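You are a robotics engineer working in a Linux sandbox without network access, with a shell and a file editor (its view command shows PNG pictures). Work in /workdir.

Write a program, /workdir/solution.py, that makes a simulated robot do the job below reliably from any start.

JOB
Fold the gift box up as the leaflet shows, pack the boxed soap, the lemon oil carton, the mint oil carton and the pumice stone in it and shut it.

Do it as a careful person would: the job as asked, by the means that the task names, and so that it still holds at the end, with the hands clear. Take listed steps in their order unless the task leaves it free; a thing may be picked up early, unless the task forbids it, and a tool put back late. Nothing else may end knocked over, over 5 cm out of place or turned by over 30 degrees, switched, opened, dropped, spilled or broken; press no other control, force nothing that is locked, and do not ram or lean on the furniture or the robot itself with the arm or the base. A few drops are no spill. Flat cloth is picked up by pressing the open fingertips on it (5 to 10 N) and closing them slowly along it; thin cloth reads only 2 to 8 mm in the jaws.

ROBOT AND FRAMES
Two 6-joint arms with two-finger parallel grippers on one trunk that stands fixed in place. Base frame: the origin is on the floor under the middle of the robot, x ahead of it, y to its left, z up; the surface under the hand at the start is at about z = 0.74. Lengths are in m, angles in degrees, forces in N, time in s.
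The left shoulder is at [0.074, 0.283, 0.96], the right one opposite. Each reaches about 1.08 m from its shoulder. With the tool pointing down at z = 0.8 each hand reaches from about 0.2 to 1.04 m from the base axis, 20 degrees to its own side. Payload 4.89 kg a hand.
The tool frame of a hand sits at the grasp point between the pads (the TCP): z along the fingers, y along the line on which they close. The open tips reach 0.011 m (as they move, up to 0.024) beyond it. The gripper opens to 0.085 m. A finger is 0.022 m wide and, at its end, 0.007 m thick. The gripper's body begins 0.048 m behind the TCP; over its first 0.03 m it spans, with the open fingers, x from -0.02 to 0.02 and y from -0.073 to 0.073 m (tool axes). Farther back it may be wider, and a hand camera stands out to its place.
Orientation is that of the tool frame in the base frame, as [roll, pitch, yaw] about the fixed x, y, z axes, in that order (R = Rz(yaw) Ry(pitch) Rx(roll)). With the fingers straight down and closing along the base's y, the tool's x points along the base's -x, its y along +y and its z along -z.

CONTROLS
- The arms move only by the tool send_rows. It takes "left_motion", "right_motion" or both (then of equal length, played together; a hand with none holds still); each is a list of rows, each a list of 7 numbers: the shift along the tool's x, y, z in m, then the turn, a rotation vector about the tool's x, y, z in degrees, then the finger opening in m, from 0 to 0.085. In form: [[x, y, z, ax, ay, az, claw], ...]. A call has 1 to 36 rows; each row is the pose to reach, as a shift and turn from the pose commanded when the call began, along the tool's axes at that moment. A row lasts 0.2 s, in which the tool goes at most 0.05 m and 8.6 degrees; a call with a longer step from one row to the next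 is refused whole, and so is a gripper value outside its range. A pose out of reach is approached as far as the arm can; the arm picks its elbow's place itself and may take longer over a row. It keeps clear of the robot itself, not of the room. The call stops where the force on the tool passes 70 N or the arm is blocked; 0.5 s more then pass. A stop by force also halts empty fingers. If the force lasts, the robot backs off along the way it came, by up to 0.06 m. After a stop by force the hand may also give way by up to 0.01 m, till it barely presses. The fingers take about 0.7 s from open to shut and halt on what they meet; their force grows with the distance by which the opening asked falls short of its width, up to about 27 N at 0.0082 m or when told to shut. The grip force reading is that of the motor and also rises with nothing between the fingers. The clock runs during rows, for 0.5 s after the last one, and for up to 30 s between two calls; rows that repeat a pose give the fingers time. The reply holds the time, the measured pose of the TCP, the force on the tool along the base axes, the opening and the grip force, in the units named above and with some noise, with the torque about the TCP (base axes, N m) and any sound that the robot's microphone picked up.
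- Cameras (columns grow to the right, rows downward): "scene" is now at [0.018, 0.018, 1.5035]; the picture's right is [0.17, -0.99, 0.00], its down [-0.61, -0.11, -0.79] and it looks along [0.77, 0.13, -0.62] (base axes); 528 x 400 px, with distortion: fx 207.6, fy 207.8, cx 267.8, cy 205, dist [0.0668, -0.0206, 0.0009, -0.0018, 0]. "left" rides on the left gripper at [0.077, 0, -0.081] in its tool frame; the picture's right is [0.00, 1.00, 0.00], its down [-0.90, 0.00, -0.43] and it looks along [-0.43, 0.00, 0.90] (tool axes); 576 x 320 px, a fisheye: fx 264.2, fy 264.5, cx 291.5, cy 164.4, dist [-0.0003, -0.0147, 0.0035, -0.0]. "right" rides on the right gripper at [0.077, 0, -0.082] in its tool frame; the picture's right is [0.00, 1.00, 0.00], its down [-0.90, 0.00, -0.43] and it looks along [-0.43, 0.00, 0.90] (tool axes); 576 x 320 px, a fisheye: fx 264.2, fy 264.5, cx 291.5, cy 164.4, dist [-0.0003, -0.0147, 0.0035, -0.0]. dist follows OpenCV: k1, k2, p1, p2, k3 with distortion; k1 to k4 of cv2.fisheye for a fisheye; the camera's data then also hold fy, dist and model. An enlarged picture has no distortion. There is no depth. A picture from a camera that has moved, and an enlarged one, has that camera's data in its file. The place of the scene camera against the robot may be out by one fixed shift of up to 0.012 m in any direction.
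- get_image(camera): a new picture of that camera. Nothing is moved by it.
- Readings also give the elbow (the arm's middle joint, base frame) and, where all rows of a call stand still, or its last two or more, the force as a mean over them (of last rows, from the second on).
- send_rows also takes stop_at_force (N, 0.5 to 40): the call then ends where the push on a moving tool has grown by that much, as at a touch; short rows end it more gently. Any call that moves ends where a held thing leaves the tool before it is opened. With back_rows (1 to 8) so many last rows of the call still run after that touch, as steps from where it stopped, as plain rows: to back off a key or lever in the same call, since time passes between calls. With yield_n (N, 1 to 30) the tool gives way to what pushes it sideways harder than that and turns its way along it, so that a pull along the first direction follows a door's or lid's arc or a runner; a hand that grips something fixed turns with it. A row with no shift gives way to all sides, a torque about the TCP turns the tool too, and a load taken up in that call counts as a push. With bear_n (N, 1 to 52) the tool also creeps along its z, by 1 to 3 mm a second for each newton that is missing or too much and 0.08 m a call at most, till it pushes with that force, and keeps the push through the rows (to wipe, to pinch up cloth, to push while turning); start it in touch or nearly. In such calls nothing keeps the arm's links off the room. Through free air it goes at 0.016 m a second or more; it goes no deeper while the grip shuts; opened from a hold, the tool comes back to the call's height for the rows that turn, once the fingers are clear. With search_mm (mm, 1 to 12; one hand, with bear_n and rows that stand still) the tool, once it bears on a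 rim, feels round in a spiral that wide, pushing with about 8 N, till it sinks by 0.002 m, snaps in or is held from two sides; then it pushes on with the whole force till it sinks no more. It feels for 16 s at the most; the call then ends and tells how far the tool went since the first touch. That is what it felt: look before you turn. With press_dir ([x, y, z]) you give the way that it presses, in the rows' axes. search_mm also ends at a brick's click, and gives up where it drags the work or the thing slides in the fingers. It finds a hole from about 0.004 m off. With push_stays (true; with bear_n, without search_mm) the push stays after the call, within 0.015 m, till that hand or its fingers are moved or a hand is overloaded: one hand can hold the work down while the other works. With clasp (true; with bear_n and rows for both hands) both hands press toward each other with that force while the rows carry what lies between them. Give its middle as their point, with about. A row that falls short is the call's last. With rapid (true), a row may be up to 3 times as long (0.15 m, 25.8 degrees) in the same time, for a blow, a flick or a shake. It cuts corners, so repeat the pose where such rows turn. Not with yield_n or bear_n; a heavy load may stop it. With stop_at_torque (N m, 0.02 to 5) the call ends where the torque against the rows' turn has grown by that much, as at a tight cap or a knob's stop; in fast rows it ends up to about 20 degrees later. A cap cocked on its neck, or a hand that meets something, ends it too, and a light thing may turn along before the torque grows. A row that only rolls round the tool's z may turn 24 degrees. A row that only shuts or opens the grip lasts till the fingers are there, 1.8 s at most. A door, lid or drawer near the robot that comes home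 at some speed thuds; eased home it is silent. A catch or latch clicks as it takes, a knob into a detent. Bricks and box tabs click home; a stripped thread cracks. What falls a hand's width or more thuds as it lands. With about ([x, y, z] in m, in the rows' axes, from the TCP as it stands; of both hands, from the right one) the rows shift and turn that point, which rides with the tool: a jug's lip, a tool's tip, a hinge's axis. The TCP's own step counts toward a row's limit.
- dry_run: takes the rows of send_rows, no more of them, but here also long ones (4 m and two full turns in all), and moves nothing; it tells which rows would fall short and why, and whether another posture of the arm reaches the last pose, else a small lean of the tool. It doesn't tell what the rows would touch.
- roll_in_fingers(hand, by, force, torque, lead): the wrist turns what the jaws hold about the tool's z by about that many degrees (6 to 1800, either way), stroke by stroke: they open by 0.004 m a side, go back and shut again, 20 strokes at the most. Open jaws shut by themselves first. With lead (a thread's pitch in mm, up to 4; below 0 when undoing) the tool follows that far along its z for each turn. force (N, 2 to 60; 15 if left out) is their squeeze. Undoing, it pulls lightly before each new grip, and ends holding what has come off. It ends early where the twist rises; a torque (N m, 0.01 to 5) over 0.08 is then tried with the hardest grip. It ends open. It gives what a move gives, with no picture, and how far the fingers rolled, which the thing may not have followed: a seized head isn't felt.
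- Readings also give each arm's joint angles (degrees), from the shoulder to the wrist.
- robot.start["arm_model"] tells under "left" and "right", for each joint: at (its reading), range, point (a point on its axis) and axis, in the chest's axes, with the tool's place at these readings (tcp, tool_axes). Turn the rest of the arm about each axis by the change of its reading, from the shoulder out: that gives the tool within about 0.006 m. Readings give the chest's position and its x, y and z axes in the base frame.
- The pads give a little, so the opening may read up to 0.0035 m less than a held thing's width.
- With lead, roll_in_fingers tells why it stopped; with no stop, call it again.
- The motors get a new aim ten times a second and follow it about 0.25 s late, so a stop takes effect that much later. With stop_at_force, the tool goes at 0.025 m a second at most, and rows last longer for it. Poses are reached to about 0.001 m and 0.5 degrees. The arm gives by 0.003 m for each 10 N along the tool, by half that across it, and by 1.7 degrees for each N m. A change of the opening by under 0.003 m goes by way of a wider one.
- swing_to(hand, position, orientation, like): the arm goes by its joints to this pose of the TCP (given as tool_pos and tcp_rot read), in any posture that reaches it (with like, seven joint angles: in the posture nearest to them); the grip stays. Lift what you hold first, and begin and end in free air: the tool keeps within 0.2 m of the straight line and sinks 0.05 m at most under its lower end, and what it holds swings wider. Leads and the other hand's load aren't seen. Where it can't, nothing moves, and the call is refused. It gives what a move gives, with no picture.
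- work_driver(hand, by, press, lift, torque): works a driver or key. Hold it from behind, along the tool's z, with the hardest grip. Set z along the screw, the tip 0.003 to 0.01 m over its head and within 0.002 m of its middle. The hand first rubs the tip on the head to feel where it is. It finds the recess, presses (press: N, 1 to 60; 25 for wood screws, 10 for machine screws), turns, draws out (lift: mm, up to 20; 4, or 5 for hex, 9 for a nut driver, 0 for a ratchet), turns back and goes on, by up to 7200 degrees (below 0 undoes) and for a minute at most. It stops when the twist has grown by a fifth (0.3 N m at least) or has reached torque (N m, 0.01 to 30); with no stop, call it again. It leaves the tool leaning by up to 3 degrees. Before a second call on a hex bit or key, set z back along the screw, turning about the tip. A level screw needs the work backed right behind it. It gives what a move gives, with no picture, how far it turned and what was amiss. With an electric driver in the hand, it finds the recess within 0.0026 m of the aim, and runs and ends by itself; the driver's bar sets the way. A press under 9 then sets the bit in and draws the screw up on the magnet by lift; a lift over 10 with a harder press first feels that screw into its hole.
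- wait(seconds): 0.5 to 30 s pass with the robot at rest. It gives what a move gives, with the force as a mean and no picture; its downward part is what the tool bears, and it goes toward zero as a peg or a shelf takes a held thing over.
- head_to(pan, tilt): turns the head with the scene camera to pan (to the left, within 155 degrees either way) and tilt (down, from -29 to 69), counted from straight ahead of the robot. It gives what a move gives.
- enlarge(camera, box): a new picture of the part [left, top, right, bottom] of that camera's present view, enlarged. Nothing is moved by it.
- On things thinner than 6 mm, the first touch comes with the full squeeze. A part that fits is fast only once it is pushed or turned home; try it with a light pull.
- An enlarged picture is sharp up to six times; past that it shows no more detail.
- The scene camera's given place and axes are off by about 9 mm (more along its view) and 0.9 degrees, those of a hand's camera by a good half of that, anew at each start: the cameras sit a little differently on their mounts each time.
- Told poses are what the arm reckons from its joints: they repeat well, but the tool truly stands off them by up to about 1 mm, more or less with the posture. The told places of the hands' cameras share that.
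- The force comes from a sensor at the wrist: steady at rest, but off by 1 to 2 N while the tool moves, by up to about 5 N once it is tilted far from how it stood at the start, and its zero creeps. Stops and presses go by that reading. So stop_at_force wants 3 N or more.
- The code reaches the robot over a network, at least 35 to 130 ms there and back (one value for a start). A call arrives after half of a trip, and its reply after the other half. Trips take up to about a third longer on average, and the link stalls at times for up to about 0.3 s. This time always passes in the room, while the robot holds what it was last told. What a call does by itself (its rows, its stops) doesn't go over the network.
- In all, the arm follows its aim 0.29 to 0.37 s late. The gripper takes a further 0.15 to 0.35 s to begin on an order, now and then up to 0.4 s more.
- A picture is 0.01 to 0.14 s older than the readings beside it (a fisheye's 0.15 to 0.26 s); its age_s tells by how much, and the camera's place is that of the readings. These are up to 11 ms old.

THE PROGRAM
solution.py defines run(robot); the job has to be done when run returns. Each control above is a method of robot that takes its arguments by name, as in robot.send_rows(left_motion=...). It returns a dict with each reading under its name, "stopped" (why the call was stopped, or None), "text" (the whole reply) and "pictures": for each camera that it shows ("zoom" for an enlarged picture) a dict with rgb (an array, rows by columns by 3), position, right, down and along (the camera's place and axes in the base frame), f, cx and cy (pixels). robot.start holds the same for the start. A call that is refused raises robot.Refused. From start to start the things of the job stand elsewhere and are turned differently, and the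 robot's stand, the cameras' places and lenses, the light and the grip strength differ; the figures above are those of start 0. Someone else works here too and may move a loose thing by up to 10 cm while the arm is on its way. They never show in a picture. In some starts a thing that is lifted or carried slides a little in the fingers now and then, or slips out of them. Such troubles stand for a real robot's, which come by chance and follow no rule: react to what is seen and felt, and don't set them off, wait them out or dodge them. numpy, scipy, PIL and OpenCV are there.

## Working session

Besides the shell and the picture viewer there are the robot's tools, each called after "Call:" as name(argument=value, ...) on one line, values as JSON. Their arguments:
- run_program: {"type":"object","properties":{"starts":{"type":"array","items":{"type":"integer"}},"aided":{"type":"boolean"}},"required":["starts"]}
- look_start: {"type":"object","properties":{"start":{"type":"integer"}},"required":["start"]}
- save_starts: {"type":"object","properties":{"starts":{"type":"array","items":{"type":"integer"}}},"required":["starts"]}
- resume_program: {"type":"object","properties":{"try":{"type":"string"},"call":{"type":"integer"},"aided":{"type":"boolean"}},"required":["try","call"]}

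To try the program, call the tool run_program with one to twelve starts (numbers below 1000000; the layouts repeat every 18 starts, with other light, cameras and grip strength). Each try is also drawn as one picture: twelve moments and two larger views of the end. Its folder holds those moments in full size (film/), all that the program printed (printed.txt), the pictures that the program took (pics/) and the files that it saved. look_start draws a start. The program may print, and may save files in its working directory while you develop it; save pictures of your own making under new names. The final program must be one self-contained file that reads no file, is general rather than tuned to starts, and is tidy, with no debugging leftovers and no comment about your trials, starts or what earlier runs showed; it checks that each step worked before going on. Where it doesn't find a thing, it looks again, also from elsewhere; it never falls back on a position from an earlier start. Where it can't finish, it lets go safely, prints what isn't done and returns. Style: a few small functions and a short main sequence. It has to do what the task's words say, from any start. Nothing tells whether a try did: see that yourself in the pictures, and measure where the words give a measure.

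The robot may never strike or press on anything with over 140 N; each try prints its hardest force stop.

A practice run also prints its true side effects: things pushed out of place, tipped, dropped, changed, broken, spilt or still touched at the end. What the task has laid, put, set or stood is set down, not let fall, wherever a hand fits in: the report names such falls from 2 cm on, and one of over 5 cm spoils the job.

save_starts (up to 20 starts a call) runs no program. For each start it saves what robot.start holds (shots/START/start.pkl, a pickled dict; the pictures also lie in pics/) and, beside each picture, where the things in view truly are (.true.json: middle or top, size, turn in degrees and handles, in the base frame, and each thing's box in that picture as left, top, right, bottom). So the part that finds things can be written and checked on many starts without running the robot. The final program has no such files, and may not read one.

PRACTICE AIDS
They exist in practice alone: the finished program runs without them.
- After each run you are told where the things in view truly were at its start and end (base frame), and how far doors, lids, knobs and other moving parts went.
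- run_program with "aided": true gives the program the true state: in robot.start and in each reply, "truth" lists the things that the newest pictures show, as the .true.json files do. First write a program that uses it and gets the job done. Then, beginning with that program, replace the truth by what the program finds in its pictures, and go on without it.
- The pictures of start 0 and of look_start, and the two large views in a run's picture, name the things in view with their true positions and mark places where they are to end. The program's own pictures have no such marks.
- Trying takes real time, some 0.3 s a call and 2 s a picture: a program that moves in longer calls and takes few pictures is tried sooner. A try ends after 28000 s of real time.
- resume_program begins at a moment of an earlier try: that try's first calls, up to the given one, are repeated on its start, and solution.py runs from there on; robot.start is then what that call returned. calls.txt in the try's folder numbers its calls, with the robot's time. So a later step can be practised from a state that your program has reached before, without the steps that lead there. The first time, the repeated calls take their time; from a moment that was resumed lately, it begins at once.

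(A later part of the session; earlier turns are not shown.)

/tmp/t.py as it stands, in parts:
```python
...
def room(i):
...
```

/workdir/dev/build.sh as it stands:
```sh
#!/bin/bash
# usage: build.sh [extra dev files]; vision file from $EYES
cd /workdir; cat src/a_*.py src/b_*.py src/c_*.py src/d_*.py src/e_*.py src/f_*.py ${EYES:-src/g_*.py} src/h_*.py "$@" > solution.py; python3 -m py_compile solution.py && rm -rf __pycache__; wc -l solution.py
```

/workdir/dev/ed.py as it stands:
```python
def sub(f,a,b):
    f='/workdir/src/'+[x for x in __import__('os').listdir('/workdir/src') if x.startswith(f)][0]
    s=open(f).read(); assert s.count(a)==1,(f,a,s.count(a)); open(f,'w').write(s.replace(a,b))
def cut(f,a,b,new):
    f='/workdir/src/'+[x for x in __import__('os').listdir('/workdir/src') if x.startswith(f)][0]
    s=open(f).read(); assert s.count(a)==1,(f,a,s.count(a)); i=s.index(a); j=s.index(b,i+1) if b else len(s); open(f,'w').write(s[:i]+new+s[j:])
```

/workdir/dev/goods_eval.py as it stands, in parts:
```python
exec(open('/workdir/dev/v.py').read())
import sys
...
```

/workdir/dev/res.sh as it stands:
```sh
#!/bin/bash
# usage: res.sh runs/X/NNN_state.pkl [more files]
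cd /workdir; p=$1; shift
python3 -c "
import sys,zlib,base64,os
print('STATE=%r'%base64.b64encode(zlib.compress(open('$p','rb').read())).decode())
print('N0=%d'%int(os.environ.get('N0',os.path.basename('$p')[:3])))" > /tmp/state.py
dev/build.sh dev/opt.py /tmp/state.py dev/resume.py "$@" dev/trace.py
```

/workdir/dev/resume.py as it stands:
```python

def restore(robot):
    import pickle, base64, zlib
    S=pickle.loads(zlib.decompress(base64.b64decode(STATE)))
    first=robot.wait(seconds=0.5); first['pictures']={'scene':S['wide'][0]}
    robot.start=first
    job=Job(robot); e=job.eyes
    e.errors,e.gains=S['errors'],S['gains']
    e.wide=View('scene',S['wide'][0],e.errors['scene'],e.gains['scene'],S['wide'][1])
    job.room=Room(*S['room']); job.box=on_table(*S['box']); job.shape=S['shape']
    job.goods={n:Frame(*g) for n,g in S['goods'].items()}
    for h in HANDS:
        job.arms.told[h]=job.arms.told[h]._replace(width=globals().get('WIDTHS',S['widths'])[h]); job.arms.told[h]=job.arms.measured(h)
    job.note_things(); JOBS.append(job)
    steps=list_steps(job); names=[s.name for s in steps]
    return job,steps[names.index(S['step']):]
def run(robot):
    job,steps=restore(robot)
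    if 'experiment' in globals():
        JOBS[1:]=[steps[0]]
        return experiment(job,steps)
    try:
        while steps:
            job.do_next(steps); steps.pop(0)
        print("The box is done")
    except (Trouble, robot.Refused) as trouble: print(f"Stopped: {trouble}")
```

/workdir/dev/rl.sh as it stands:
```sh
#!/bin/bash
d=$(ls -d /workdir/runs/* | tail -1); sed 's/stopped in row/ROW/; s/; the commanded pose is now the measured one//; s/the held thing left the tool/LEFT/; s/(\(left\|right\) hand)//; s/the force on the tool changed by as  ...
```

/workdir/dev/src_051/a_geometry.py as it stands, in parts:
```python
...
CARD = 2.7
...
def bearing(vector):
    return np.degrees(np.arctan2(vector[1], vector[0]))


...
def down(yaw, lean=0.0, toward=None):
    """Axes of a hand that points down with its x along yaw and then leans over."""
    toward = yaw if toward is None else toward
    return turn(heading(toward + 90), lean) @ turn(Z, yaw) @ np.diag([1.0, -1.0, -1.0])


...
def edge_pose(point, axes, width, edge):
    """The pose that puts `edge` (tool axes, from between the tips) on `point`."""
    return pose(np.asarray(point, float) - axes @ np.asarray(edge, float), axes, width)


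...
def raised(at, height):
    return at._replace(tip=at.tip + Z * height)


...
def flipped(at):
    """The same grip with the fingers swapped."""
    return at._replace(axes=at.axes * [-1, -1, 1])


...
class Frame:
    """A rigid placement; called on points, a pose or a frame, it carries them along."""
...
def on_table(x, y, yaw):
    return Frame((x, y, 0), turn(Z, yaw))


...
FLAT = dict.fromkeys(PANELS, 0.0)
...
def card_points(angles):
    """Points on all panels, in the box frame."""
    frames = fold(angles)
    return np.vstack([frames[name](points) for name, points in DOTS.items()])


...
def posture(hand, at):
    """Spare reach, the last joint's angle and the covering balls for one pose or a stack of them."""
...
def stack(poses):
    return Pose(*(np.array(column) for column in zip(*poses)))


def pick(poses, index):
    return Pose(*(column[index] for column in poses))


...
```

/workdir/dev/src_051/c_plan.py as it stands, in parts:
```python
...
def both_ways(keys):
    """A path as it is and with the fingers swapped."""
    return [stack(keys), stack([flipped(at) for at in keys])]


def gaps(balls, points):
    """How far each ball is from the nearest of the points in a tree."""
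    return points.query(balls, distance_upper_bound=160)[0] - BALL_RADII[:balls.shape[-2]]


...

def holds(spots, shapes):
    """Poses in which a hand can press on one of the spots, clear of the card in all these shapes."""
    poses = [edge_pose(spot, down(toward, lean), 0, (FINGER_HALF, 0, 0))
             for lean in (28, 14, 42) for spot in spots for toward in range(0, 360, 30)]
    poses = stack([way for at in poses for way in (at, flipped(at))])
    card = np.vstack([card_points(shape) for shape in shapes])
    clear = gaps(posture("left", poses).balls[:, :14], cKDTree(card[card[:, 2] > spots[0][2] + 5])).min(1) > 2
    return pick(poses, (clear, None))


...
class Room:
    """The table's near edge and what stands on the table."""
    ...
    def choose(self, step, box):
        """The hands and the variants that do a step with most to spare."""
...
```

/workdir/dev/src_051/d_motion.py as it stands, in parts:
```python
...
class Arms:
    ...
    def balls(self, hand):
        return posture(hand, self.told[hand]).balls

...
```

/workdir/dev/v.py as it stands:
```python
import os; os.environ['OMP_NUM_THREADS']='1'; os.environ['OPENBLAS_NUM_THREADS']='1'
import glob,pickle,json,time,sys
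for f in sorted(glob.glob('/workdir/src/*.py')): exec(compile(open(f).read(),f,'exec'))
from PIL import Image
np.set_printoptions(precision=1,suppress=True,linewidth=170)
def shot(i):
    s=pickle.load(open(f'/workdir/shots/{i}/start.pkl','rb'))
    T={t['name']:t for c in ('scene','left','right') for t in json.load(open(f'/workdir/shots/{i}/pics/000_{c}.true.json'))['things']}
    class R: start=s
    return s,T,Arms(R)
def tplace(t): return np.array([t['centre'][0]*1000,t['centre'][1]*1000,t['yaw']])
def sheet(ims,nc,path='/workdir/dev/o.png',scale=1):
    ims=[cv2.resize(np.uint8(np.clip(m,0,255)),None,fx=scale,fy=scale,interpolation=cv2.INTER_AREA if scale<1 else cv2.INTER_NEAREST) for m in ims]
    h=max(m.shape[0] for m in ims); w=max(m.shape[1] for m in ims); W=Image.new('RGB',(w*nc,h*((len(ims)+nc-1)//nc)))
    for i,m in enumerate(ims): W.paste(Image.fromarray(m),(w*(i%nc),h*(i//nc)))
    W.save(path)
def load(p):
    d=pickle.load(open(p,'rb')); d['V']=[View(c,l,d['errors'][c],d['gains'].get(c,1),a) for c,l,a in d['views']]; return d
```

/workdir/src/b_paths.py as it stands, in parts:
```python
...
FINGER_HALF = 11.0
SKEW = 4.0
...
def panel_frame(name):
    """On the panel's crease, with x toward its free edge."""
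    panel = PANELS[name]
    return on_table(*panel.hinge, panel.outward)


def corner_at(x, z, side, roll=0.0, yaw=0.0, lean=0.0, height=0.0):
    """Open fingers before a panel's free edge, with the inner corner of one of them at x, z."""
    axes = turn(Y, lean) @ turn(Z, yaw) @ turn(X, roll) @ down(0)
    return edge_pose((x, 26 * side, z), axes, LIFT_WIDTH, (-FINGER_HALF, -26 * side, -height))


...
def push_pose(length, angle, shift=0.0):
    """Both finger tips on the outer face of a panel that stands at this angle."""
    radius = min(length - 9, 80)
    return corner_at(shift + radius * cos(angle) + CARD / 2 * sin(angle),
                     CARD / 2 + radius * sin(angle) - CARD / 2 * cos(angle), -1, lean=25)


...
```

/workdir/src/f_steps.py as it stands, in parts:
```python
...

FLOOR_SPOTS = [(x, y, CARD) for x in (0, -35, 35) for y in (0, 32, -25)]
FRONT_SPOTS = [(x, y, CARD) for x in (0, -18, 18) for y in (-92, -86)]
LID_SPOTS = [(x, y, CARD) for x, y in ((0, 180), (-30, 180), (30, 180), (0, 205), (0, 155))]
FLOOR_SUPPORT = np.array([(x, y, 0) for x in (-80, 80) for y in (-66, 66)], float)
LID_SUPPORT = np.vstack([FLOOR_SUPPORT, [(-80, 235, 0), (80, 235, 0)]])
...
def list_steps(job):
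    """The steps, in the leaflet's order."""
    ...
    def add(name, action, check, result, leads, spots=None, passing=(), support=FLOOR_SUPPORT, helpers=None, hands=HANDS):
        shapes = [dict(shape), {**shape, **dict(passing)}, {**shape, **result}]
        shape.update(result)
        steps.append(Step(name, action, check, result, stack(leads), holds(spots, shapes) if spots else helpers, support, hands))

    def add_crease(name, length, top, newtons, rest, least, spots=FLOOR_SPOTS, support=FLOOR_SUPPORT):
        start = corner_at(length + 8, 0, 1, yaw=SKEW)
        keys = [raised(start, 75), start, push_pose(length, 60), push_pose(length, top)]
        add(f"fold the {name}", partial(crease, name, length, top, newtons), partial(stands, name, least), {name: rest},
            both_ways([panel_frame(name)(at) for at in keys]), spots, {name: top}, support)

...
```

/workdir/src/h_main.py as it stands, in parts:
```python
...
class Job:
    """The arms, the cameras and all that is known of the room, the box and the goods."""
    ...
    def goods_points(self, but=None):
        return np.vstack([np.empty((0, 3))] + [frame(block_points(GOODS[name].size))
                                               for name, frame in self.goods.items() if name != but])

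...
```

```bash
cd /workdir; cat src/g_vision.py
```

```text
# ---------------------------------------------------------------- seeing

CARD_COLOUR = np.array([63.0, 122.0, 115.0])
ROOM_COLOUR = np.array([126.0, 123.0, 110.0])
GRAIN = 1.5
OUTLINES = {name: beads([(x, y, 0) for x, y in panel.outline], 9) for name, panel in PANELS.items()}


def disc(radius):
    return cv2.getStructuringElement(cv2.MORPH_ELLIPSE, (2 * radius + 1,) * 2)


def morph(mask, operation, radius):
    return cv2.morphologyEx(mask.astype(np.uint8), operation, disc(radius)) > 0


def sample(image, pixels):
    return ndimage.map_coordinates(image, pixels[:, ::-1].T, order=1, mode="nearest")


def blobs(mask):
    """The connected parts of a mask, the largest first."""
    count, labels, stats, _ = cv2.connectedComponentsWithStats(mask.astype(np.uint8))
    return [labels == label for label in 1 + np.argsort(-stats[1:, cv2.CC_STAT_AREA])[:12]]


def shares(rgb):
    """Red, green and blue as parts of a pixel's brightness."""
    return np.moveaxis((rgb + 3) / (rgb + 3).sum(-1, keepdims=True), -1, 0)


def is_card(rgb):
    red, green, blue = shares(rgb)
    return (red < 0.275) & (blue - green < 0.06) & (green - blue < 0.10)


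def is_wood(rgb):
    red, green, blue = shares(rgb)
    return (abs(red - blue - 0.185) < 0.06) & (abs(green - 0.34) < 0.016) & (rgb[..., 0] > 50)


def hidden_share(balls, eye, points):
    """For each of an arm's postures, the share of the points that it hides from the eye."""
    along = (balls - eye) @ unit(points - eye).T
    across = np.sum((balls - eye) ** 2, -1)[..., None] - along ** 2
    return (across < (BALL_RADII[:, None] + 20) ** 2).any(1).mean(1)


def mount(values):
    """A small shift and turn of a camera."""
    return Frame(values[:3], turn(values[3:], 1))


class View:
    """A picture with its camera's place, balanced in colour, and the parts of it that the arms hide."""

    def __init__(self, camera, picture, error, gain, arms):
        self.camera, self.lens, self.arms = camera, picture, arms
        axes = np.column_stack([picture[axis] for axis in ("right", "down", "along")])
        self.told = Frame(1000 * np.array(picture["position"]) - Z * TABLE, Rotation.from_matrix(axes).as_matrix())
        self.place = self.told(mount(error))
        self.rgb = cv2.GaussianBlur(np.float32(picture["rgb"] * gain), (0, 0), 0.7)
        self.clear = self.unhidden()
        self.card = morph(is_card(self.rgb) & self.clear, cv2.MORPH_CLOSE, 2)

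    def project(self, points):
        x, y, z = np.moveaxis(self.place.inverse()(points), -1, 0)
        lens, off_axis = self.lens, np.hypot(x, y) + 1e-9
        if lens.get("model") == "fisheye":
            angle = np.arctan2(off_axis, z)
            scale = angle * np.polyval([*lens["dist"][::-1], 1], np.minimum(angle, 1.5) ** 2) / off_axis
            x, y = x * scale, y * scale
        else:
            x, y = x / np.maximum(z, 1), y / np.maximum(z, 1)
            if "dist" in lens:
                k1, k2, p1, p2, k3 = lens["dist"]
                square = np.minimum(x * x + y * y, 3)
                scale = np.polyval([k3, k2, k1, 1], square) + 2 * p1 * y + 2 * p2 * x
                x, y = x * scale + p2 * square, y * scale + p1 * square
        return np.stack([lens["cx"] + lens["f"] * x, lens["cy"] + lens.get("fy", lens["f"]) * y], axis=-1)

    def fill(self, polygons):
        """A mask of polygons in space."""
        mask = np.zeros(self.rgb.shape[:2], np.uint8)
        for polygon in polygons:
            cv2.fillPoly(mask, [np.int32(np.clip(self.project(polygon), -5000, 5000) * 8)], 1, shift=3)
        return mask > 0

    def unhidden(self):
        def ring(centre, radius):
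            first = unit(np.cross(centre - self.place.origin, self.place.axes[:, 0]))
            second = unit(np.cross(centre - self.place.origin, first))
            return [centre + radius * (first * cos(angle) + second * sin(angle)) for angle in range(0, 360, 20)]
        rings = []
        for hand, balls in self.arms.items():
            radii = BALL_RADII[:4] + 3 if hand == self.camera else BALL_RADII + 14
            rings += [ring(centre, radius) for centre, radius in zip(balls, radii)
                      if self.place.inverse()(centre)[2] > radius]
        clear = ~self.fill(rings) & morph(ndimage.binary_fill_holes(self.lens["rgb"].max(-1) > 6), cv2.MORPH_ERODE, 3)
        return cv2.erode(np.uint8(clear), disc(2), borderValue=0) > 0

    def plan_view(self, centre, half, step):
        """The picture laid on the level plane through `centre`: its colours, clear parts and points."""
        offsets = np.arange(-half, half, step)
        points = centre + np.stack([*np.meshgrid(offsets, offsets), np.zeros((len(offsets),) * 2)], axis=-1)
        pixels = np.float32(self.project(points))
        return (cv2.remap(self.rgb, pixels, None, cv2.INTER_LINEAR),
                cv2.remap(np.uint8(self.clear), pixels, None, cv2.INTER_NEAREST) > 0, points)

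    def faces(self, box, shape):
        """For each panel, the outline of the face that is turned to the camera, on the flat blank."""
        frames, eye = fold(shape), box.inverse()(self.place.origin)
        return {name: outline + Z * CARD * (frames[name].inverse()(eye)[2] > 0) for name, outline in OUTLINES.items()}

    def silhouette(self, box, shape):
        frames = fold(shape)
        mask = self.fill(box(frames[name](face)) for name, face in self.faces(box, shape).items())
        return morph(mask, cv2.MORPH_CLOSE, 2)

    def area(self, mask, box):
        """The size of the clear part of a mask, in square mm at the box."""
        return np.sum(mask & self.clear) * (np.linalg.norm(box.origin - self.place.origin) / self.lens["f"]) ** 2

    def mismatch(self, box, shape):
        """The area by which the box so placed and folded differs from the picture."""
        return self.area(self.silhouette(box, shape) != self.card, box)

    def contour(self, box, shape):
        """For each panel, those points of its outline that bound the box in the clear part of the picture."""
        frames, edge = fold(shape), ~morph(self.silhouette(box, shape), cv2.MORPH_ERODE, 2) & self.clear
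        return {name: face[sample(np.float32(edge), self.project(box(frames[name](face)))) > 0.5]
                for name, face in self.faces(box, shape).items()}

    @cached_property
    def field(self):
        """The distance to the card's edge in pixels, at twice the picture's size; negative on the card."""
        rgb = cv2.resize(self.rgb, None, fx=2, fy=2)
        redness, card = rgb @ np.float32([2, -1, -1]), morph(is_card(rgb), cv2.MORPH_CLOSE, 4)
        halfway = (cv2.erode(redness, disc(6)) + cv2.dilate(redness, disc(6))) / 2
        card = morph(card, cv2.MORPH_ERODE, 2) | morph(card, cv2.MORPH_DILATE, 3) & (redness < halfway)
        card = np.uint8(morph(card, cv2.MORPH_CLOSE, 4))
        outside, inside = (cv2.distanceTransform(mask, cv2.DIST_L2, 5) for mask in (1 - card, card))
        return cv2.GaussianBlur(outside - inside, (0, 0), 1.5) / 2

    @cached_property
    def edges(self):
        """From 0 to 1, how much each pixel looks like a cut edge: a thin streak on the card or its contour."""
        red = np.log(self.rgb[..., 0] + 20)
        thin = cv2.morphologyEx(red, cv2.MORPH_CLOSE, disc(3)) - cv2.morphologyEx(red, cv2.MORPH_OPEN, disc(3))
        field = self.field[::2, ::2]
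        edges = np.maximum(np.minimum(thin / 0.25, 1) * (field < 2), abs(field) < 1.5) * self.clear
        return cv2.GaussianBlur(np.float32(edges), (0, 0), 1.5)

    def misses(self, contour, box, frames):
        points = np.vstack([frames[name](points) for name, points in contour.items()])
        return sample(self.field, 2 * self.project(box(points)) + 0.5)


def fit_card(views, model, values, spreads, scales):
    """Adjusts the values, from which `model` makes a box and its shape, till its contour fits the views."""
    def misses(values):
        box, shape = model(values)
        frames = fold(shape)
        return np.concatenate([view.misses(contour, box, frames) for view, contour in zip(views, contours)])

    expected = values = np.array(values, float)
    spreads = np.array(spreads, float)
    for scale in scales:
        contours = [view.contour(*model(values)) for view in views]
        miss = misses(values)
        slopes = np.array([misses(values + step) - miss for step in 0.05 * np.eye(len(values))]) / 0.05
        weighted = slopes / (1 + (miss / scale) ** 2) ** 2 / (2 * scale ** 2)
        values = values - np.linalg.solve(weighted @ slopes.T + np.diag(spreads ** -2.0),
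                                          weighted @ miss + (values - expected) / spreads ** 2)
    return values, np.mean(abs(misses(values)) < 2.5) if len(miss) > 30 else 0.0


def fit_box(views, box, shape):
    """The box's place and crease angles, and the part of its contour that fits."""
    def model(values):
        return on_table(*values[:3]), {**shape, **dict(zip(bent, values[3:]))}
    bent = [name for name, angle in shape.items() if abs(angle) > 3 or "ear" in name and shape[PANELS[name].parent] > 3]
    values, fitting = fit_card(views, model, [*place_of(box), *(shape[name] for name in bent)],
                               [20, 20, 8] + [4] * len(bent), (8, 4, 2, 1, 1))
    return *model(values), fitting


def ear_angle(views, box, shape, name):
    """An ear's angle, told by its cut edges, since its outline mostly lies against other card."""
    outline, angles = OUTLINES[name] + Z * CARD / 2, np.arange(-12, 112, 3)
    edge = outline[(abs(outline[:, 1]) > 80) & (abs(outline[:, 0]) > 100)]
    scores = [sum(sample(view.edges, view.project(box(fold({**shape, name: angle})[name](edge)))).mean()
                  for view in views) for angle in angles]
    return angles[np.argmax(scores)]


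def search_box(view, shape, around=np.zeros(3), half=1400):
    """The rough place of the box anywhere in a part of a view, or None."""
    _, _, points = view.plan_view(around, half, 6)
    on_card = sample(np.float32(view.card), view.project(points.reshape(-1, 3))).reshape(points.shape[:2]) > 0.5
    on_card &= view.place.inverse()(points)[..., 2] > 0.6 * np.linalg.norm(points - view.place.origin, axis=-1)

    def centred(blob, yaw):
        seen, middle = view.project(points[blob]).mean(0), points[blob].mean(0)
        slope = (view.project(middle + [X, Y]) - view.project(middle)).T
        drawn = np.argwhere(view.silhouette(on_table(*middle[:2], yaw), shape)).mean(0)[::-1]
        return on_table(*middle[:2] + np.linalg.solve(slope, seen - drawn), yaw)

    guesses = [min((centred(blob, yaw) for yaw in range(first, first + 60, 10)), key=lambda box: view.mismatch(box, shape))
               for blob in blobs(morph(on_card, cv2.MORPH_OPEN, 3))[:2] for first in range(0, 360, 60)]
    fits = [fit_box([view], box, shape) for box in sorted(guesses, key=lambda box: view.mismatch(box, shape))[:6]]
    found = [(view.mismatch(box, shape) * (1.2 - fitting), box) for box, _, fitting in fits if fitting > 0.75]
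    return min(found, key=lambda option: option[0], default=(0, None))[1]


def search_room(view, box):
    """The table's near edge and what stands on it, and the middle of the board with the goods."""
    rgb, clear, points = view.plan_view(box.origin, 900, 5)
    blank = sample(np.float32(view.silhouette(box, FLAT)), view.project(points.reshape(-1, 3))).reshape(clear.shape) > 0
    wood = blobs(morph(is_wood(rgb) & clear, cv2.MORPH_OPEN, 2) | blank)[0] & ~blank
    corners = cv2.boxPoints(cv2.minAreaRect(np.float32(points[wood][:, :2])))
    normal = max(unit(corners - np.roll(corners, 1, axis=0)), key=lambda side: side @ box.origin[:2])
    # The table's front face shows as a strip before its edge.
    offset = np.percentile(points[wood][:, :2] @ normal, 0.3) + 20
    table = cv2.fillConvexPoly(np.zeros(wood.shape, np.uint8), np.int32((corners - points[0, 0, :2]) / 5), 1)
    covered = morph(table, cv2.MORPH_ERODE, 10) & clear & ~is_wood(rgb) & ~morph(blank, cv2.MORPH_DILATE, 2)
    obstacles, board = [], None
    for blob in blobs(morph(morph(covered, cv2.MORPH_OPEN, 2), cv2.MORPH_CLOSE, 6)):
        if board is None and np.sum(is_good(rgb, "boxed soap")[blob]) > 20:
            blob = ndimage.binary_fill_holes(blob)
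            board, heights = points[blob].mean(0), [0, BOARD]
        else:
            blob, heights = blob & ~morph(blob, cv2.MORPH_ERODE, 2), range(0, 301, 20)
        obstacles += [points[::2, ::2][blob[::2, ::2]] + Z * height for height in heights]
    if board is None:
        raise Trouble("the board with the goods is not in sight")
    return Room(normal, offset, np.vstack(obstacles)), board + Z * BOARD


def filled(mask):
    """A mask with each of its parts made convex."""
    outlines, _ = cv2.findContours(np.uint8(morph(mask, cv2.MORPH_CLOSE, 3)), cv2.RETR_EXTERNAL, cv2.CHAIN_APPROX_SIMPLE)
    hulls = np.zeros(mask.shape, np.uint8)
    for outline in outlines:
        cv2.fillConvexPoly(hulls, cv2.convexHull(outline), 1)
    return hulls > 0


def is_good(rgb, name):
    """The pixels that have the colour of one of the goods, labels included."""
    red, green, blue = shares(rgb)
    lit = rgb.sum(-1) > 110
    yellow = np.where(rgb[..., 0] > 200, 0.135, 0.2)
    colours = {"boxed soap": (red - green > 0.09) & (blue > green - 0.025),
               "lemon oil carton": (green - blue > yellow) & (red > green),
               "mint oil carton": (green - blue > 0.11) & (green - red > 0.13)}
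    cartons = {name: filled(colour & lit) for name, colour in colours.items()}
    if name in cartons:
        return cartons[name]
    grey = (abs(red - blue - 0.05) < 0.065) & (abs(red - green - 0.02) < 0.04) & lit
    return grey & ~morph(np.any(list(cartons.values()), axis=0), cv2.MORPH_DILATE, 3)


def edge_ways(image, faint):
    """Edges as complex numbers: twice their direction, and a size that nears 1 above a `faint` contrast."""
    slopes = np.atleast_3d(cv2.Sobel(image, -1, 1, 0) + 1j * cv2.Sobel(image, -1, 0, 1)) / 8
    return np.sum(slopes ** 2, -1) / (np.sum(abs(slopes) ** 2, -1) + faint ** 2)


def likeness(name, yaw, foot):
    """How a good looks laid on the level of its top, with its sides down to `foot`.  Its top counts twice."""
    offsets = GRAIN * np.arange(-45, 46)
    points, good = np.dstack(np.meshgrid(offsets, offsets)), GOODS[name]
    layers = []
    for part in np.linspace(0, 1, 9):
        beyond = abs((points - part * foot) @ turn(Z, yaw)[:2, :2]) - np.array(good.size[:2]) / 2 + good.rounding
        outside = np.linalg.norm(beyond.clip(0), axis=-1) - good.rounding + good.bulge * (2 * part - 1) ** 2
        layers.append(np.clip(0.5 - outside / GRAIN, 0, 1))
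    return layers[0] * (not good.bulge) + np.max(layers, axis=0)


def search_good(view, name, around, half, yaws):
    """The score and the frame of the best match for one of the goods near `around` and at its level."""
    height, eye = GOODS[name].size[2], view.place.origin - around
    rgb, clear, points = view.plan_view(around + Z * height, half, GRAIN)
    edges, colour = edge_ways(np.log(rgb + 20), 0.05) * clear, np.float32(is_good(rgb, name) & clear)
    found = []
    for yaw in yaws:
        look = likeness(name, yaw, eye[:2] * height / eye[2])
        outline = edge_ways(look, 0.3)
        scores = correlate(edges, outline, "same").real * correlate(colour, look, "same")
        found.append((scores.max() / abs(outline).sum() / look.sum(), yaw, points.reshape(-1, 3)[scores.argmax()]))
    score, yaw, middle = max(found, key=lambda option: option[0])
    return score, Frame(middle - Z * height, turn(Z, yaw))


class Eyes:
    """Takes pictures, and knows how each camera sits on its mount and tints what it sees."""

    def __init__(self, robot, arms):
        self.robot, self.arms = robot, arms
        self.errors = dict.fromkeys(("scene", *HANDS), np.zeros(6))
        self.gains, self.wide = {}, None
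        self.head = 1000 * np.array(robot.start["pictures"]["scene"]["position"]) - Z * TABLE

    def view(self, camera, picture=None):
        picture = picture or self.robot.get_image(camera=camera)["pictures"][camera]
        gain = self.gains.get(camera, ROOM_COLOUR / np.median(picture["rgb"], (0, 1)) if camera == "scene" else 1)
        return View(camera, picture, self.errors[camera], gain, {hand: self.arms.balls(hand) for hand in HANDS})

    def renewed(self, view):
        """The same picture, with what has been learnt of its camera since."""
        return View(view.camera, view.lens, self.errors[view.camera], self.gains.get(view.camera, 1), view.arms)

    def overview(self):
        self.wide = self.view("scene")
        return self.wide

    def close_up(self, points):
        """An enlarged picture from the scene camera that takes these points in."""
        pixels, size = self.wide.project(points), np.array(self.wide.rgb.shape[1::-1])
        half = size * min(0.5, max((np.ptp(pixels, axis=0) + 22) / size) / 2)
        middle = np.clip((pixels.min(0) + pixels.max(0)) / 2, half, size - half)
        reply = self.robot.enlarge(camera="scene", box=[int(edge) for edge in (*middle - half, *middle + half)])
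        return self.view("scene", reply["pictures"]["zoom"])

    def balanced(self, view, box):
        """The same picture, with its camera's tint taken out by the known colour of the card."""
        blank = morph(view.silhouette(box, FLAT), cv2.MORPH_ERODE, 3) & view.clear
        if blank.any() and view.camera not in self.gains:
            self.gains[view.camera] = CARD_COLOUR / np.median(view.lens["rgb"][blank], axis=0)
        return self.renewed(view)

    def calibrate(self, views, box):
        """Fits the flat blank's place and the errors of all mounts to views from several sides."""
        def model(values):
            self.errors = dict(zip(self.errors, values[3:].reshape(-1, 6)))
            for view in views:
                view.place = view.told(mount(self.errors[view.camera]))
            return on_table(*values[:3]), FLAT
        spreads = [60, 60, 5] + [9, 9, 12, 0.9, 0.9, 0.9] + [5, 5, 6, 0.5, 0.5, 0.5] * 2
        values, fitting = fit_card(views, model, [*place_of(box), *np.zeros(18)], spreads,
                                   (30, 20, 12, 8, 4, 2, 1, 1, 1))
        return model(values)[0], fitting
```

```bash
cd /workdir; cat > /tmp/t3.py <<'E'
exec(open('/workdir/dev/v.py').read())
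def holds2(spots, shapes, leans):
    poses = [edge_pose(spot, down(toward, lean), 0, (FINGER_HALF, 0, 0))
             for lean in leans for spot in spots for toward in range(0, 360, 30)]
    poses = stack([way for at in poses for way in (at, flipped(at))])
    card = np.vstack([card_points(shape) for shape in shapes])
    clear = gaps(posture("left", poses).balls[:, :14], cKDTree(card[card[:, 2] > spots[0][2] + 5])).min(1) > 2
    return pick(poses, (clear, None))
first=True
for f in sorted(glob.glob('/workdir/runs/051_start*/*_state.pkl')):
    S=pickle.load(open(f,'rb'))
    if S['step']!='fold the front': continue
    class J: pass
    job=J(); job.room=Room(*S['room']); job.box=on_table(*S['box']); job.shape=S['shape']; job.goods={n:Frame(*g) for n,g in S['goods'].items()}
    job.goods_points=lambda but=None: Job.goods_points(job,but)
    steps=list_steps(job); i=6
    shape=dict(FLAT); [shape.update(s.result) for s in steps[:6]]
    out=[]
    for top,leans,ys in ((125,(42,50,58),(-92,-86)),(115,(42,50,58),(-92,-86)),(115,(42,50,58),(-98,-92,-86))):
        H=holds2([(x,y,CARD) for x in (0,-14,14) for y in ys],[shape,{**shape,'rim':top}],leans)
        start = corner_at(49 + 8, 0, 1, yaw=SKEW)
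        keys = [raised(start, 75), start, push_pose(49, 60), push_pose(49, top)]
        st=steps[i]._replace(helpers=H,leads=stack(both_ways([panel_frame('rim')(at) for at in keys])))
        if first: print(top,sorted({(round(bearing(-a[0][:,2])),round(np.degrees(np.arccos(-a[0][2,2]))),*np.round(t[0,:2])) for a,t in zip(H.axes,H.tip)}))
        c=job.room.choose(st,job.box); z=-H.axes[c.helper or 0,0][:,2]
        out.append((round(max(-1,c.margin)),c.hand,round(bearing(z)),round(np.degrees(np.arccos(z[2])))))
    first=False
    print(f[-22:-14],S['box'],out,round(max(-1,job.room.choose(steps[7],job.box).margin)))
E
python3 /tmp/t3.py | sed 's/np.float64//g'
```

```text
125 [(90, 42, (-0.0), (-94.0)), (90, 50, (-0.0), (-93.0)), (90, 58, (-14.0), (-92.0)), (90, 58, (-0.0), (-92.0)), (90, 58, (14.0), (-92.0))]
115 [(90, 42, (-14.0), (-94.0)), (90, 42, (-0.0), (-94.0)), (90, 42, (14.0), (-94.0)), (90, 50, (-14.0), (-99.0)), (90, 50, (-0.0), (-99.0)), (90, 50, (-0.0), (-93.0)), (90, 50, (14.0), (-99.0)), (90, 58, (-14.0), (-92.0)), (90, 58, (-0.0), (-98.0)), (90, 58, (-0.0), (-92.0)), (90, 58, (14.0), (-92.0))]
115 [(90, 42, (-14.0), (-94.0)), (90, 42, (-0.0), (-94.0)), (90, 42, (14.0), (-94.0)), (90, 50, (-14.0), (-99.0)), (90, 50, (-0.0), (-99.0)), (90, 50, (-0.0), (-93.0)), (90, 50, (14.0), (-99.0)), (90, 58, (-14.0), (-104.0)), (90, 58, (-14.0), (-92.0)), (90, 58, (-0.0), (-98.0)), (90, 58, (-0.0), (-92.0)), (90, 58, (14.0), (-92.0))]
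_start18 [651.  225.5  -1.1] [(12, 'right', 90, 58), (12, 'right', 90, 42), (12, 'right', 90, 42)] 12
_start20 [656.8 199.5  -0.7] [(12, 'right', 90, 58), (13, 'right', 90, 42), (13, 'right', 90, 42)] 13
_start21 [ 761.8  269.3 -104.3] [(-1, 'right', 90, 42), (-1, 'right', 90, 42), (-1, 'right', 90, 42)] -1
_start22 [658.6 225.   -0.8] [(12, 'right', 90, 58), (13, 'right', 90, 42), (13, 'right', 90, 42)] 13
_start23 [655.8 224.9  -1.1] [(12, 'right', 90, 58), (12, 'right', 90, 42), (12, 'right', 90, 42)] 12
_start24 [664.6 220.9   1.6] [(12, 'right', 90, 58), (16, 'right', 90, 58), (16, 'right', 90, 58)] 16
_start25 [665.  120.3  -0.5] [(12, 'right', 90, 58), (19, 'right', 90, 58), (19, 'right', 90, 58)] 23
_start26 [698.4 178.6  -0.7] [(12, 'right', 90, 58), (19, 'right', 90, 58), (19, 'right', 90, 58)] 24
_start27 [ 712.8 -253.5  -45.6] [(-1, None, 90, 42), (-1, None, 90, 42), (-1, None, 90, 42)] 24
_start27 [ 712.4 -250.7  -45.7] [(-1, None, 90, 42), (-1, None, 90, 42), (-1, None, 90, 42)] 24
_start29 [ 735.4  217.8 -103.8] [(-1, 'right', 90, 42), (-1, 'right', 90, 42), (-1, 'right', 90, 42)] 12
_start30 [654.6 226.5  -0.3] [(12, 'right', 90, 58), (12, 'right', 90, 42), (12, 'right', 90, 42)] 12
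_start31 [676.3 202.7 -74.6] [(12, 'right', 90, 58), (19, 'right', 90, 58), (19, 'right', 90, 58)] 24
```

```bash
cd /workdir; python3 - <<'E'
exec(open('/workdir/dev/ed.py').read())
cut('c','def holds(spots, shapes):','    poses = stack([way','''def holds(spots, leans, shapes):
    """Poses in which a hand can press on one of the spots, clear of the card in all these shapes."""
    poses = [edge_pose(spot, down(toward, lean), 0, (FINGER_HALF, 0, 0))
             for lean in leans for spot in spots for toward in range(0, 360, 30)]
''')
cut('f','FLOOR_SPOTS = [','FLOOR_SUPPORT =','''ON_FLOOR = partial(holds, [(x, y, CARD) for x in (0, -35, 35) for y in (0, 32, -25)], (28, 14, 42))
ON_FRONT = partial(holds, [(x, -92, CARD) for x in (0, -14, 14)], (50, 58, 42))
ON_LID = partial(holds, [(x, y, CARD) for x, y in ((0, 180), (-30, 180), (30, 180), (0, 205), (0, 155))], (28, 14, 42))
''')
s=open('src/f_steps.py').read()
s=s.replace('FLOOR_SPOTS','ON_FLOOR').replace('FRONT_SPOTS','ON_FRONT').replace('LID_SPOTS','ON_LID').replace('holds(spots, shapes) if spots else helpers','pins(shapes) if pins else helpers').replace('spots=','pins=').replace(', spots, {name: top}',', pins, {name: top}')
open('src/f_steps.py','w').write(s)
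E
grep -n "pins\|ON_" src/f_steps.py; ls runs/051_start31/*state.pkl; grep '^==' runs/051_start31/log.txt
cat > dev/x_cont.py <<'E'
RENAME={'fold the front':'fold the rim'}
STOP_AT='fold the left wing'
E
sed -i "s/names.index(S\['step'\])/names.index(globals().get('RENAME',{}).get(S['step'],S['step']))/" dev/resume.py
dev/res.sh runs/051_start31/123_state.pkl dev/x_cont.py
```

```text
5:ON_FLOOR = partial(holds, [(x, y, CARD) for x in (0, -35, 35) for y in (0, 32, -25)], (28, 14, 42))
6:ON_FRONT = partial(holds, [(x, -92, CARD) for x in (0, -14, 14)], (50, 58, 42))
7:ON_LID = partial(holds, [(x, y, CARD) for x, y in ((0, 180), (-30, 180), (30, 180), (0, 205), (0, 155))], (28, 14, 42))
40:    def add(name, action, check, result, leads, pins=None, passing=(), support=FLOOR_SUPPORT, helpers=None, hands=HANDS):
43:        steps.append(Step(name, action, check, result, stack(leads), pins(shapes) if pins else helpers, support, hands))
45:    def add_crease(name, length, top, newtons, rest, least, pins=ON_FLOOR, support=FLOOR_SUPPORT):
49:            both_ways([panel_frame(name)(at) for at in keys]), pins, {name: top}, support)
57:            both_ways([*approach, push[-1], bend[3], bend[-1]]), ON_FLOOR, {name: 150})
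58:    add_crease("rim", 49, 125, 0, 60, 42, ON_FRONT)
62:        both_ways([approach[0], rise[0], rise[-1], lower[2], lower[-1]]), ON_FLOOR, {"front": 90, "rim": 80})
64:        add_crease(f"{side} wing", 35, 140, 8, 84, 72, ON_LID, LID_SUPPORT)
65:    add_crease("flap", 34.5, 105, 0, 50, 35, ON_LID, LID_SUPPORT)
68:        both_ways(swings[0]) + both_ways(swings[1]), ON_FLOOR, {"back": 90})
runs/051_start31/011_state.pkl
runs/051_start31/041_state.pkl
runs/051_start31/062_state.pkl
runs/051_start31/077_state.pkl
runs/051_start31/093_state.pkl
runs/051_start31/108_state.pkl
runs/051_start31/123_state.pkl
runs/051_start31/141_state.pkl
runs/051_start31/167_state.pkl
runs/051_start31/194_state.pkl
runs/051_start31/220_state.pkl
== #11 real 53 cpu 6 fold the left side 30 left 0 -9.7 -0.0 to -0 lean 28
== #41 real 208 cpu 18 fold the right side 30 left 0 -35.0 -16.8 to -90 lean 42
== #62 real 321 cpu 19 fold the right front ear 28 right 0 -0.0 22.3 to 90 lean 28
== #77 real 400 cpu 20 fold the right back ear 26 left 0 4.1 7.1 to -120 lean 42
== #93 real 503 cpu 22 fold the left front ear 25 left 0 25.3 -0.0 to -0 lean 28
== #108 real 583 cpu 23 fold the left back ear 26 left 0 25.3 -0.0 to -0 lean 28
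== #123 real 658 cpu 25 fold the front 27 left 0 -8.4 -4.9 to 30 lean 28
== #141 real 746 cpu 26 roll the inner wall in 24 right 0 4.1 24.9 to 120 lean 42
== #167 real 883 cpu 27 roll the inner wall in 24 right 0 4.1 24.9 to 120 lean 42
== #194 real 1013 cpu 28 roll the inner wall in 24 right 0 4.1 24.9 to 120 lean 42
== #220 real 1140 cpu 30 roll the inner wall in 24 right 0 4.1 24.9 to 120 lean 42
1814 solution.py
```

Call:
resume_program(try="051_start31", call=123, aided=true)

```text
start 31: the program ran to its end; ended at 381 s after 21 calls; force stops 0; side effects: none; picture: runs/054_start31/film.png
truly, at the start (base frame, m): gift box middle [0.739, 0.205, 0.741], turned -79.0 degrees; boxed soap middle [0.951, -0.003, 0.762], turned -88.0 degrees; gift box inside top [0.74, 0.205, 0.743], turned -79.0 degrees; lemon oil carton middle [0.837, 0.001, 0.764], turned -8.0 degrees; mint oil carton middle [0.833, -0.094, 0.764], turned 3.0 degrees; pumice stone middle [0.948, -0.113, 0.76], turned -12.0 degrees; gift box left side middle [0.717, 0.316, 0.741], turned to 0.0 degrees (shut 90.0, open 0.0); gift box left front ear middle [0.624, 0.298, 0.741], turned to -0.0 degrees (shut 90.0, open 0.0); gift box left back ear middle [0.808, 0.333, 0.741], turned to 0.0 degrees (shut 90.0, open 0.0); gift box front wall middle [0.647, 0.187, 0.741], turned to -0.0 degrees (shut 90.0, open 0.0); gift box wall top middle [0.623, 0.183, 0.741], turned to -0.0 degrees (shut 90.0, open 0.0); gift box back wall middle [0.83, 0.222, 0.741], turned to -0.0 degrees (shut 90.0, open 0.0); gift box inner wall middle [0.599, 0.178, 0.741], turned to -0.0 degrees (shut 90.0, open 0.0); gift box left lid wing middle [0.9, 0.341, 0.741], turned to 0.0 degrees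 (shut 90.0, open 0.0); gift box lid middle [0.917, 0.239, 0.741], turned to -0.0 degrees (shut 90.0, open 0.0); gift box right side middle [0.76, 0.094, 0.741], turned to 0.0 degrees (shut 90.0, open 0.0)
truly, at the end (base frame, m): gift box middle [0.674, 0.203, 0.741], turned -75.0 degrees; boxed soap middle [0.951, -0.003, 0.762], turned -88.0 degrees; gift box inside top [0.676, 0.203, 0.743], turned -75.0 degrees; lemon oil carton middle [0.837, 0.001, 0.764], turned -8.0 degrees; mint oil carton middle [0.833, -0.094, 0.764], turned 3.0 degrees; pumice stone middle [0.948, -0.113, 0.76], turned -12.0 degrees; goods board middle [0.89, -0.051, 0.744], turned -92.0 degrees; gift box right side middle [0.699, 0.112, 0.763], turned to 82.6 degrees (shut 90.0, open 0.0); gift box left front ear middle [0.588, 0.249, 0.766], turned to 85.0 degrees (shut 90.0, open 0.0); gift box left side middle [0.649, 0.293, 0.763], turned to 83.5 degrees (shut 90.0, open 0.0); gift box right front ear middle [0.624, 0.119, 0.766], turned to 84.5 degrees (shut 90.0, open 0.0); gift box right back ear middle [0.761, 0.154, 0.766], turned to 84.7 degrees (shut 90.0, open 0.0); gift box left back ear middle [0.724, 0.289, 0.766], turned to 83.0 degrees (shut 90.0, open 0.0); gift box wall top middle [0.56, 0.171, 0.742], turned to -0.0 degrees (shut 90.0, open 0.0); gift box inner wall middle [0.536, 0.165, 0.742], turned to -0.0 degrees (shut 90.0, open 0.0); gift box front wall middle [0.584, 0.178, 0.742], turned to 0.1 degrees (shut 90.0, open 0.0)
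truly, parts that move: gift box left side turns from 90 (shut) to 0 (open) degrees: 0 at the start, 0 to 145.4 on the way, 83.5 at the end; gift box left front ear turns from 90 (shut) to 0 (open) degrees: -0 at the start, -25.7 to 146.3 on the way, 85 at the end; gift box left back ear turns from 90 (shut) to 0 (open) degrees: 0 at the start, -25.7 to 143.8 on the way, 83 at the end; gift box front wall turns from 90 (shut) to 0 (open) degrees: -0 at the start, -0 to 0.1 on the way, 0.1 at the end; gift box wall top turns from 90 (shut) to 0 (open) degrees: -0 at the start, -0 to -0 on the way, -0 at the end; gift box back wall turns from 90 (shut) to 0 (open) degrees: -0 at the start, -0.2 to 0.1 on the way, 0.1 at the end; gift box inner wall turns from 90 (shut) to 0 (open) degrees: -0 at the start, -0 to -0 on the way, -0 at the end; gift box left lid wing turns from 90 (shut) to 0 (open) degrees: 0 at the start, 0 to 0 on the way, 0 at the end
fold the rim: there is no place within reach for it
fold the rim: there is no place within reach for it
fold the rim: there is no place within reach for it
fold the rim: there is no place within reach for it
Stopped: could not fold the rim
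last: None real 543
```

```bash
cd /workdir; dev/rl.sh | head -12; cat > /tmp/t4.py <<'E'
exec(open('/workdir/dev/v.py').read())
S=pickle.load(open('/workdir/runs/051_start31/123_state.pkl','rb'))
class J: pass
job=J(); job.room=Room(*S['room']); job.box=on_table(*S['box']); job.shape=S['shape']; job.goods={n:Frame(*g) for n,g in S['goods'].items()}
job.goods_points=lambda but=None: Job.goods_points(job,but)
steps=list_steps(job); st=steps[6]; H=st.helpers
print(len(H.tip),sorted({(round(bearing(-a[0][:,2])),round(np.degrees(np.arccos(-a[0][2,2]))),*np.round(t[0,:2]).tolist()) for a,t in zip(H.axes,H.tip)}))
print(job.room.choose(st,job.box))
E
python3 /tmp/t4.py
```

```text
!! fold the rim: there is no place within reach for it
#125 357s n3 l -294.3 -125.9 270.2 w85.3 F -0.1 0.3 -0.6   
#126 358s n3 r 318.5 -31.9 269.7 w84.8 F 0.7 -1.9 -0.2   
  look #129 at 676.3 202.8 -74.6 err 2.3 -0.2 0.4 fit 0.97 ls=84/84 lfe=84/85 lbe=84/83 rs=83/83 rfe=84/84 rbe=84/85
!! fold the rim: there is no place within reach for it
#130 365s n3 l -294.0 -127.2 271.3 w85.3 F 0.2 0.7 0.2   
#131 366s n3 r 318.6 -32.1 269.5 w84.8 F 0.5 -1.4 0.0   
  look #134 at 676.4 202.5 -74.5 err 2.4 -0.5 0.5 fit 0.94 ls=84/84 lfe=84/85 lbe=84/83 rs=83/83 rfe=84/84 rbe=84/85
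!! fold the rim: there is no place within reach for it
#135 371s n3 l -294.2 -127.2 270.3 w85.3 F 0.1 0.5 -0.6   
#136 372s n3 r 318.2 -32.5 269.5 w84.8 F 0.2 -1.7 0.3   
  look #139 at 676.4 202.6 -74.5 err 2.4 -0.4 0.5 fit 0.96 ls=84/84 lfe=84/85 lbe=84/83 rs=83/83 rfe=84/84 rbe=84/85
0 []
Choice(margin=-inf, hand=None, lead=None, helper=None)
```

```bash
cd /workdir; sed -i 's/\[(x, -92, CARD) for x in (0, -14, 14)\]/[(x, -86, CARD) for x in (0, -14, 14)]/' src/f_steps.py; python3 /tmp/t4.py && dev/res.sh runs/051_start31/123_state.pkl dev/x_cont.py
```

```text
10 [(90, 42, -0.0, -94.0), (90, 50, -0.0, -93.0), (90, 58, -14.0, -92.0), (90, 58, -0.0, -92.0), (90, 58, 14.0, -92.0)]
Choice(margin=np.float64(11.980977082010888), hand='right', lead=np.int64(0), helper=np.int64(5))
1814 solution.py
```

Call:
resume_program(try="051_start31", call=123, aided=true)

```text
start 31: the program ran to its end; ended at 604 s after 95 calls; force stops 0; side effects: none; picture: runs/055_start31/film.png
truly, at the start (base frame, m): gift box middle [0.739, 0.205, 0.741], turned -79.0 degrees; boxed soap middle [0.951, -0.003, 0.762], turned -88.0 degrees; gift box inside top [0.74, 0.205, 0.743], turned -79.0 degrees; lemon oil carton middle [0.837, 0.001, 0.764], turned -8.0 degrees; mint oil carton middle [0.833, -0.094, 0.764], turned 3.0 degrees; pumice stone middle [0.948, -0.113, 0.76], turned -12.0 degrees; gift box left side middle [0.717, 0.316, 0.741], turned to 0.0 degrees (shut 90.0, open 0.0); gift box left front ear middle [0.624, 0.298, 0.741], turned to -0.0 degrees (shut 90.0, open 0.0); gift box left back ear middle [0.808, 0.333, 0.741], turned to 0.0 degrees (shut 90.0, open 0.0); gift box front wall middle [0.647, 0.187, 0.741], turned to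 -0.0 degrees (shut 90.0, open 0.0); gift box wall top middle [0.623, 0.183, 0.741], turned to -0.0 degrees (shut 90.0, open 0.0); gift box back wall middle [0.83, 0.222, 0.741], turned to -0.0 degrees (shut 90.0, open 0.0); gift box inner wall middle [0.599, 0.178, 0.741], turned to -0.0 degrees (shut 90.0, open 0.0); gift box left lid wing middle [0.9, 0.341, 0.741], turned to 0.0 degrees (shut 90.0, open 0.0); gift box lid middle [0.917, 0.239, 0.741], turned to -0.0 degrees (shut 90.0, open 0.0); gift box right side middle [0.76, 0.094, 0.741], turned to 0.0 degrees (shut 90.0, open 0.0)
truly, at the end (base frame, m): gift box middle [0.691, 0.213, 0.741], turned -75.0 degrees; boxed soap middle [0.951, -0.003, 0.762], turned -88.0 degrees; gift box inside top [0.692, 0.214, 0.743], turned -75.0 degrees; lemon oil carton middle [0.837, 0.001, 0.764], turned -8.0 degrees; mint oil carton middle [0.833, -0.094, 0.764], turned 3.0 degrees; pumice stone middle [0.948, -0.113, 0.76], turned -12.0 degrees; goods board middle [0.89, -0.051, 0.744], turned -92.0 degrees; gift box left front ear middle [0.605, 0.26, 0.767], turned to 84.9 degrees (shut 90.0, open 0.0); gift box right side middle [0.716, 0.121, 0.763], turned to 80.4 degrees (shut 90.0, open 0.0); gift box left side middle [0.666, 0.305, 0.763], turned to 80.9 degrees (shut 90.0, open 0.0); gift box right front ear middle [0.64, 0.129, 0.767], turned to 84.5 degrees (shut 90.0, open 0.0); gift box right back ear middle [0.778, 0.163, 0.767], turned to 84.5 degrees (shut 90.0, open 0.0); gift box inner wall middle [0.583, 0.184, 0.77], turned to 3.2 degrees (shut 90.0, open 0.0); gift box left back ear middle [0.741, 0.3, 0.766], turned to 82.8 degrees (shut 90.0, open 0.0); gift box wall top middle [0.58,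 0.183, 0.746], turned to 92.6 degrees (shut 90.0, open 0.0); gift box front wall middle [0.601, 0.189, 0.742], turned to 0.9 degrees (shut 90.0, open 0.0)
truly, parts that move: gift box left side turns from 90 (shut) to 0 (open) degrees: 0 at the start, 0 to 83.5 on the way, 80.9 at the end; gift box left front ear turns from 90 (shut) to 0 (open) degrees: -0 at the start, -0 to 108.9 on the way, 84.9 at the end; gift box left back ear turns from 90 (shut) to 0 (open) degrees: 0 at the start, 0 to 83 on the way, 82.8 at the end; gift box front wall turns from 90 (shut) to 0 (open) degrees: -0 at the start, -0 to 7.5 on the way, 0.9 at the end; gift box wall top turns from 90 (shut) to 0 (open) degrees: -0 at the start, -0 to 157.4 on the way, 92.6 at the end; gift box back wall turns from 90 (shut) to 0 (open) degrees: -0 at the start, -0.5 to 0.2 on the way, 0.1 at the end; gift box inner wall turns from 90 (shut) to 0 (open) degrees: -0 at the start, -1 to 15.7 on the way, 3.2 at the end; gift box left lid wing turns from 90 (shut) to 0 (open) degrees: 0 at the start, 0 to 0 on the way, 0 at the end
Stopped: could not raise the front wall and roll it in
last: raise the front wall and roll it in real 534
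```

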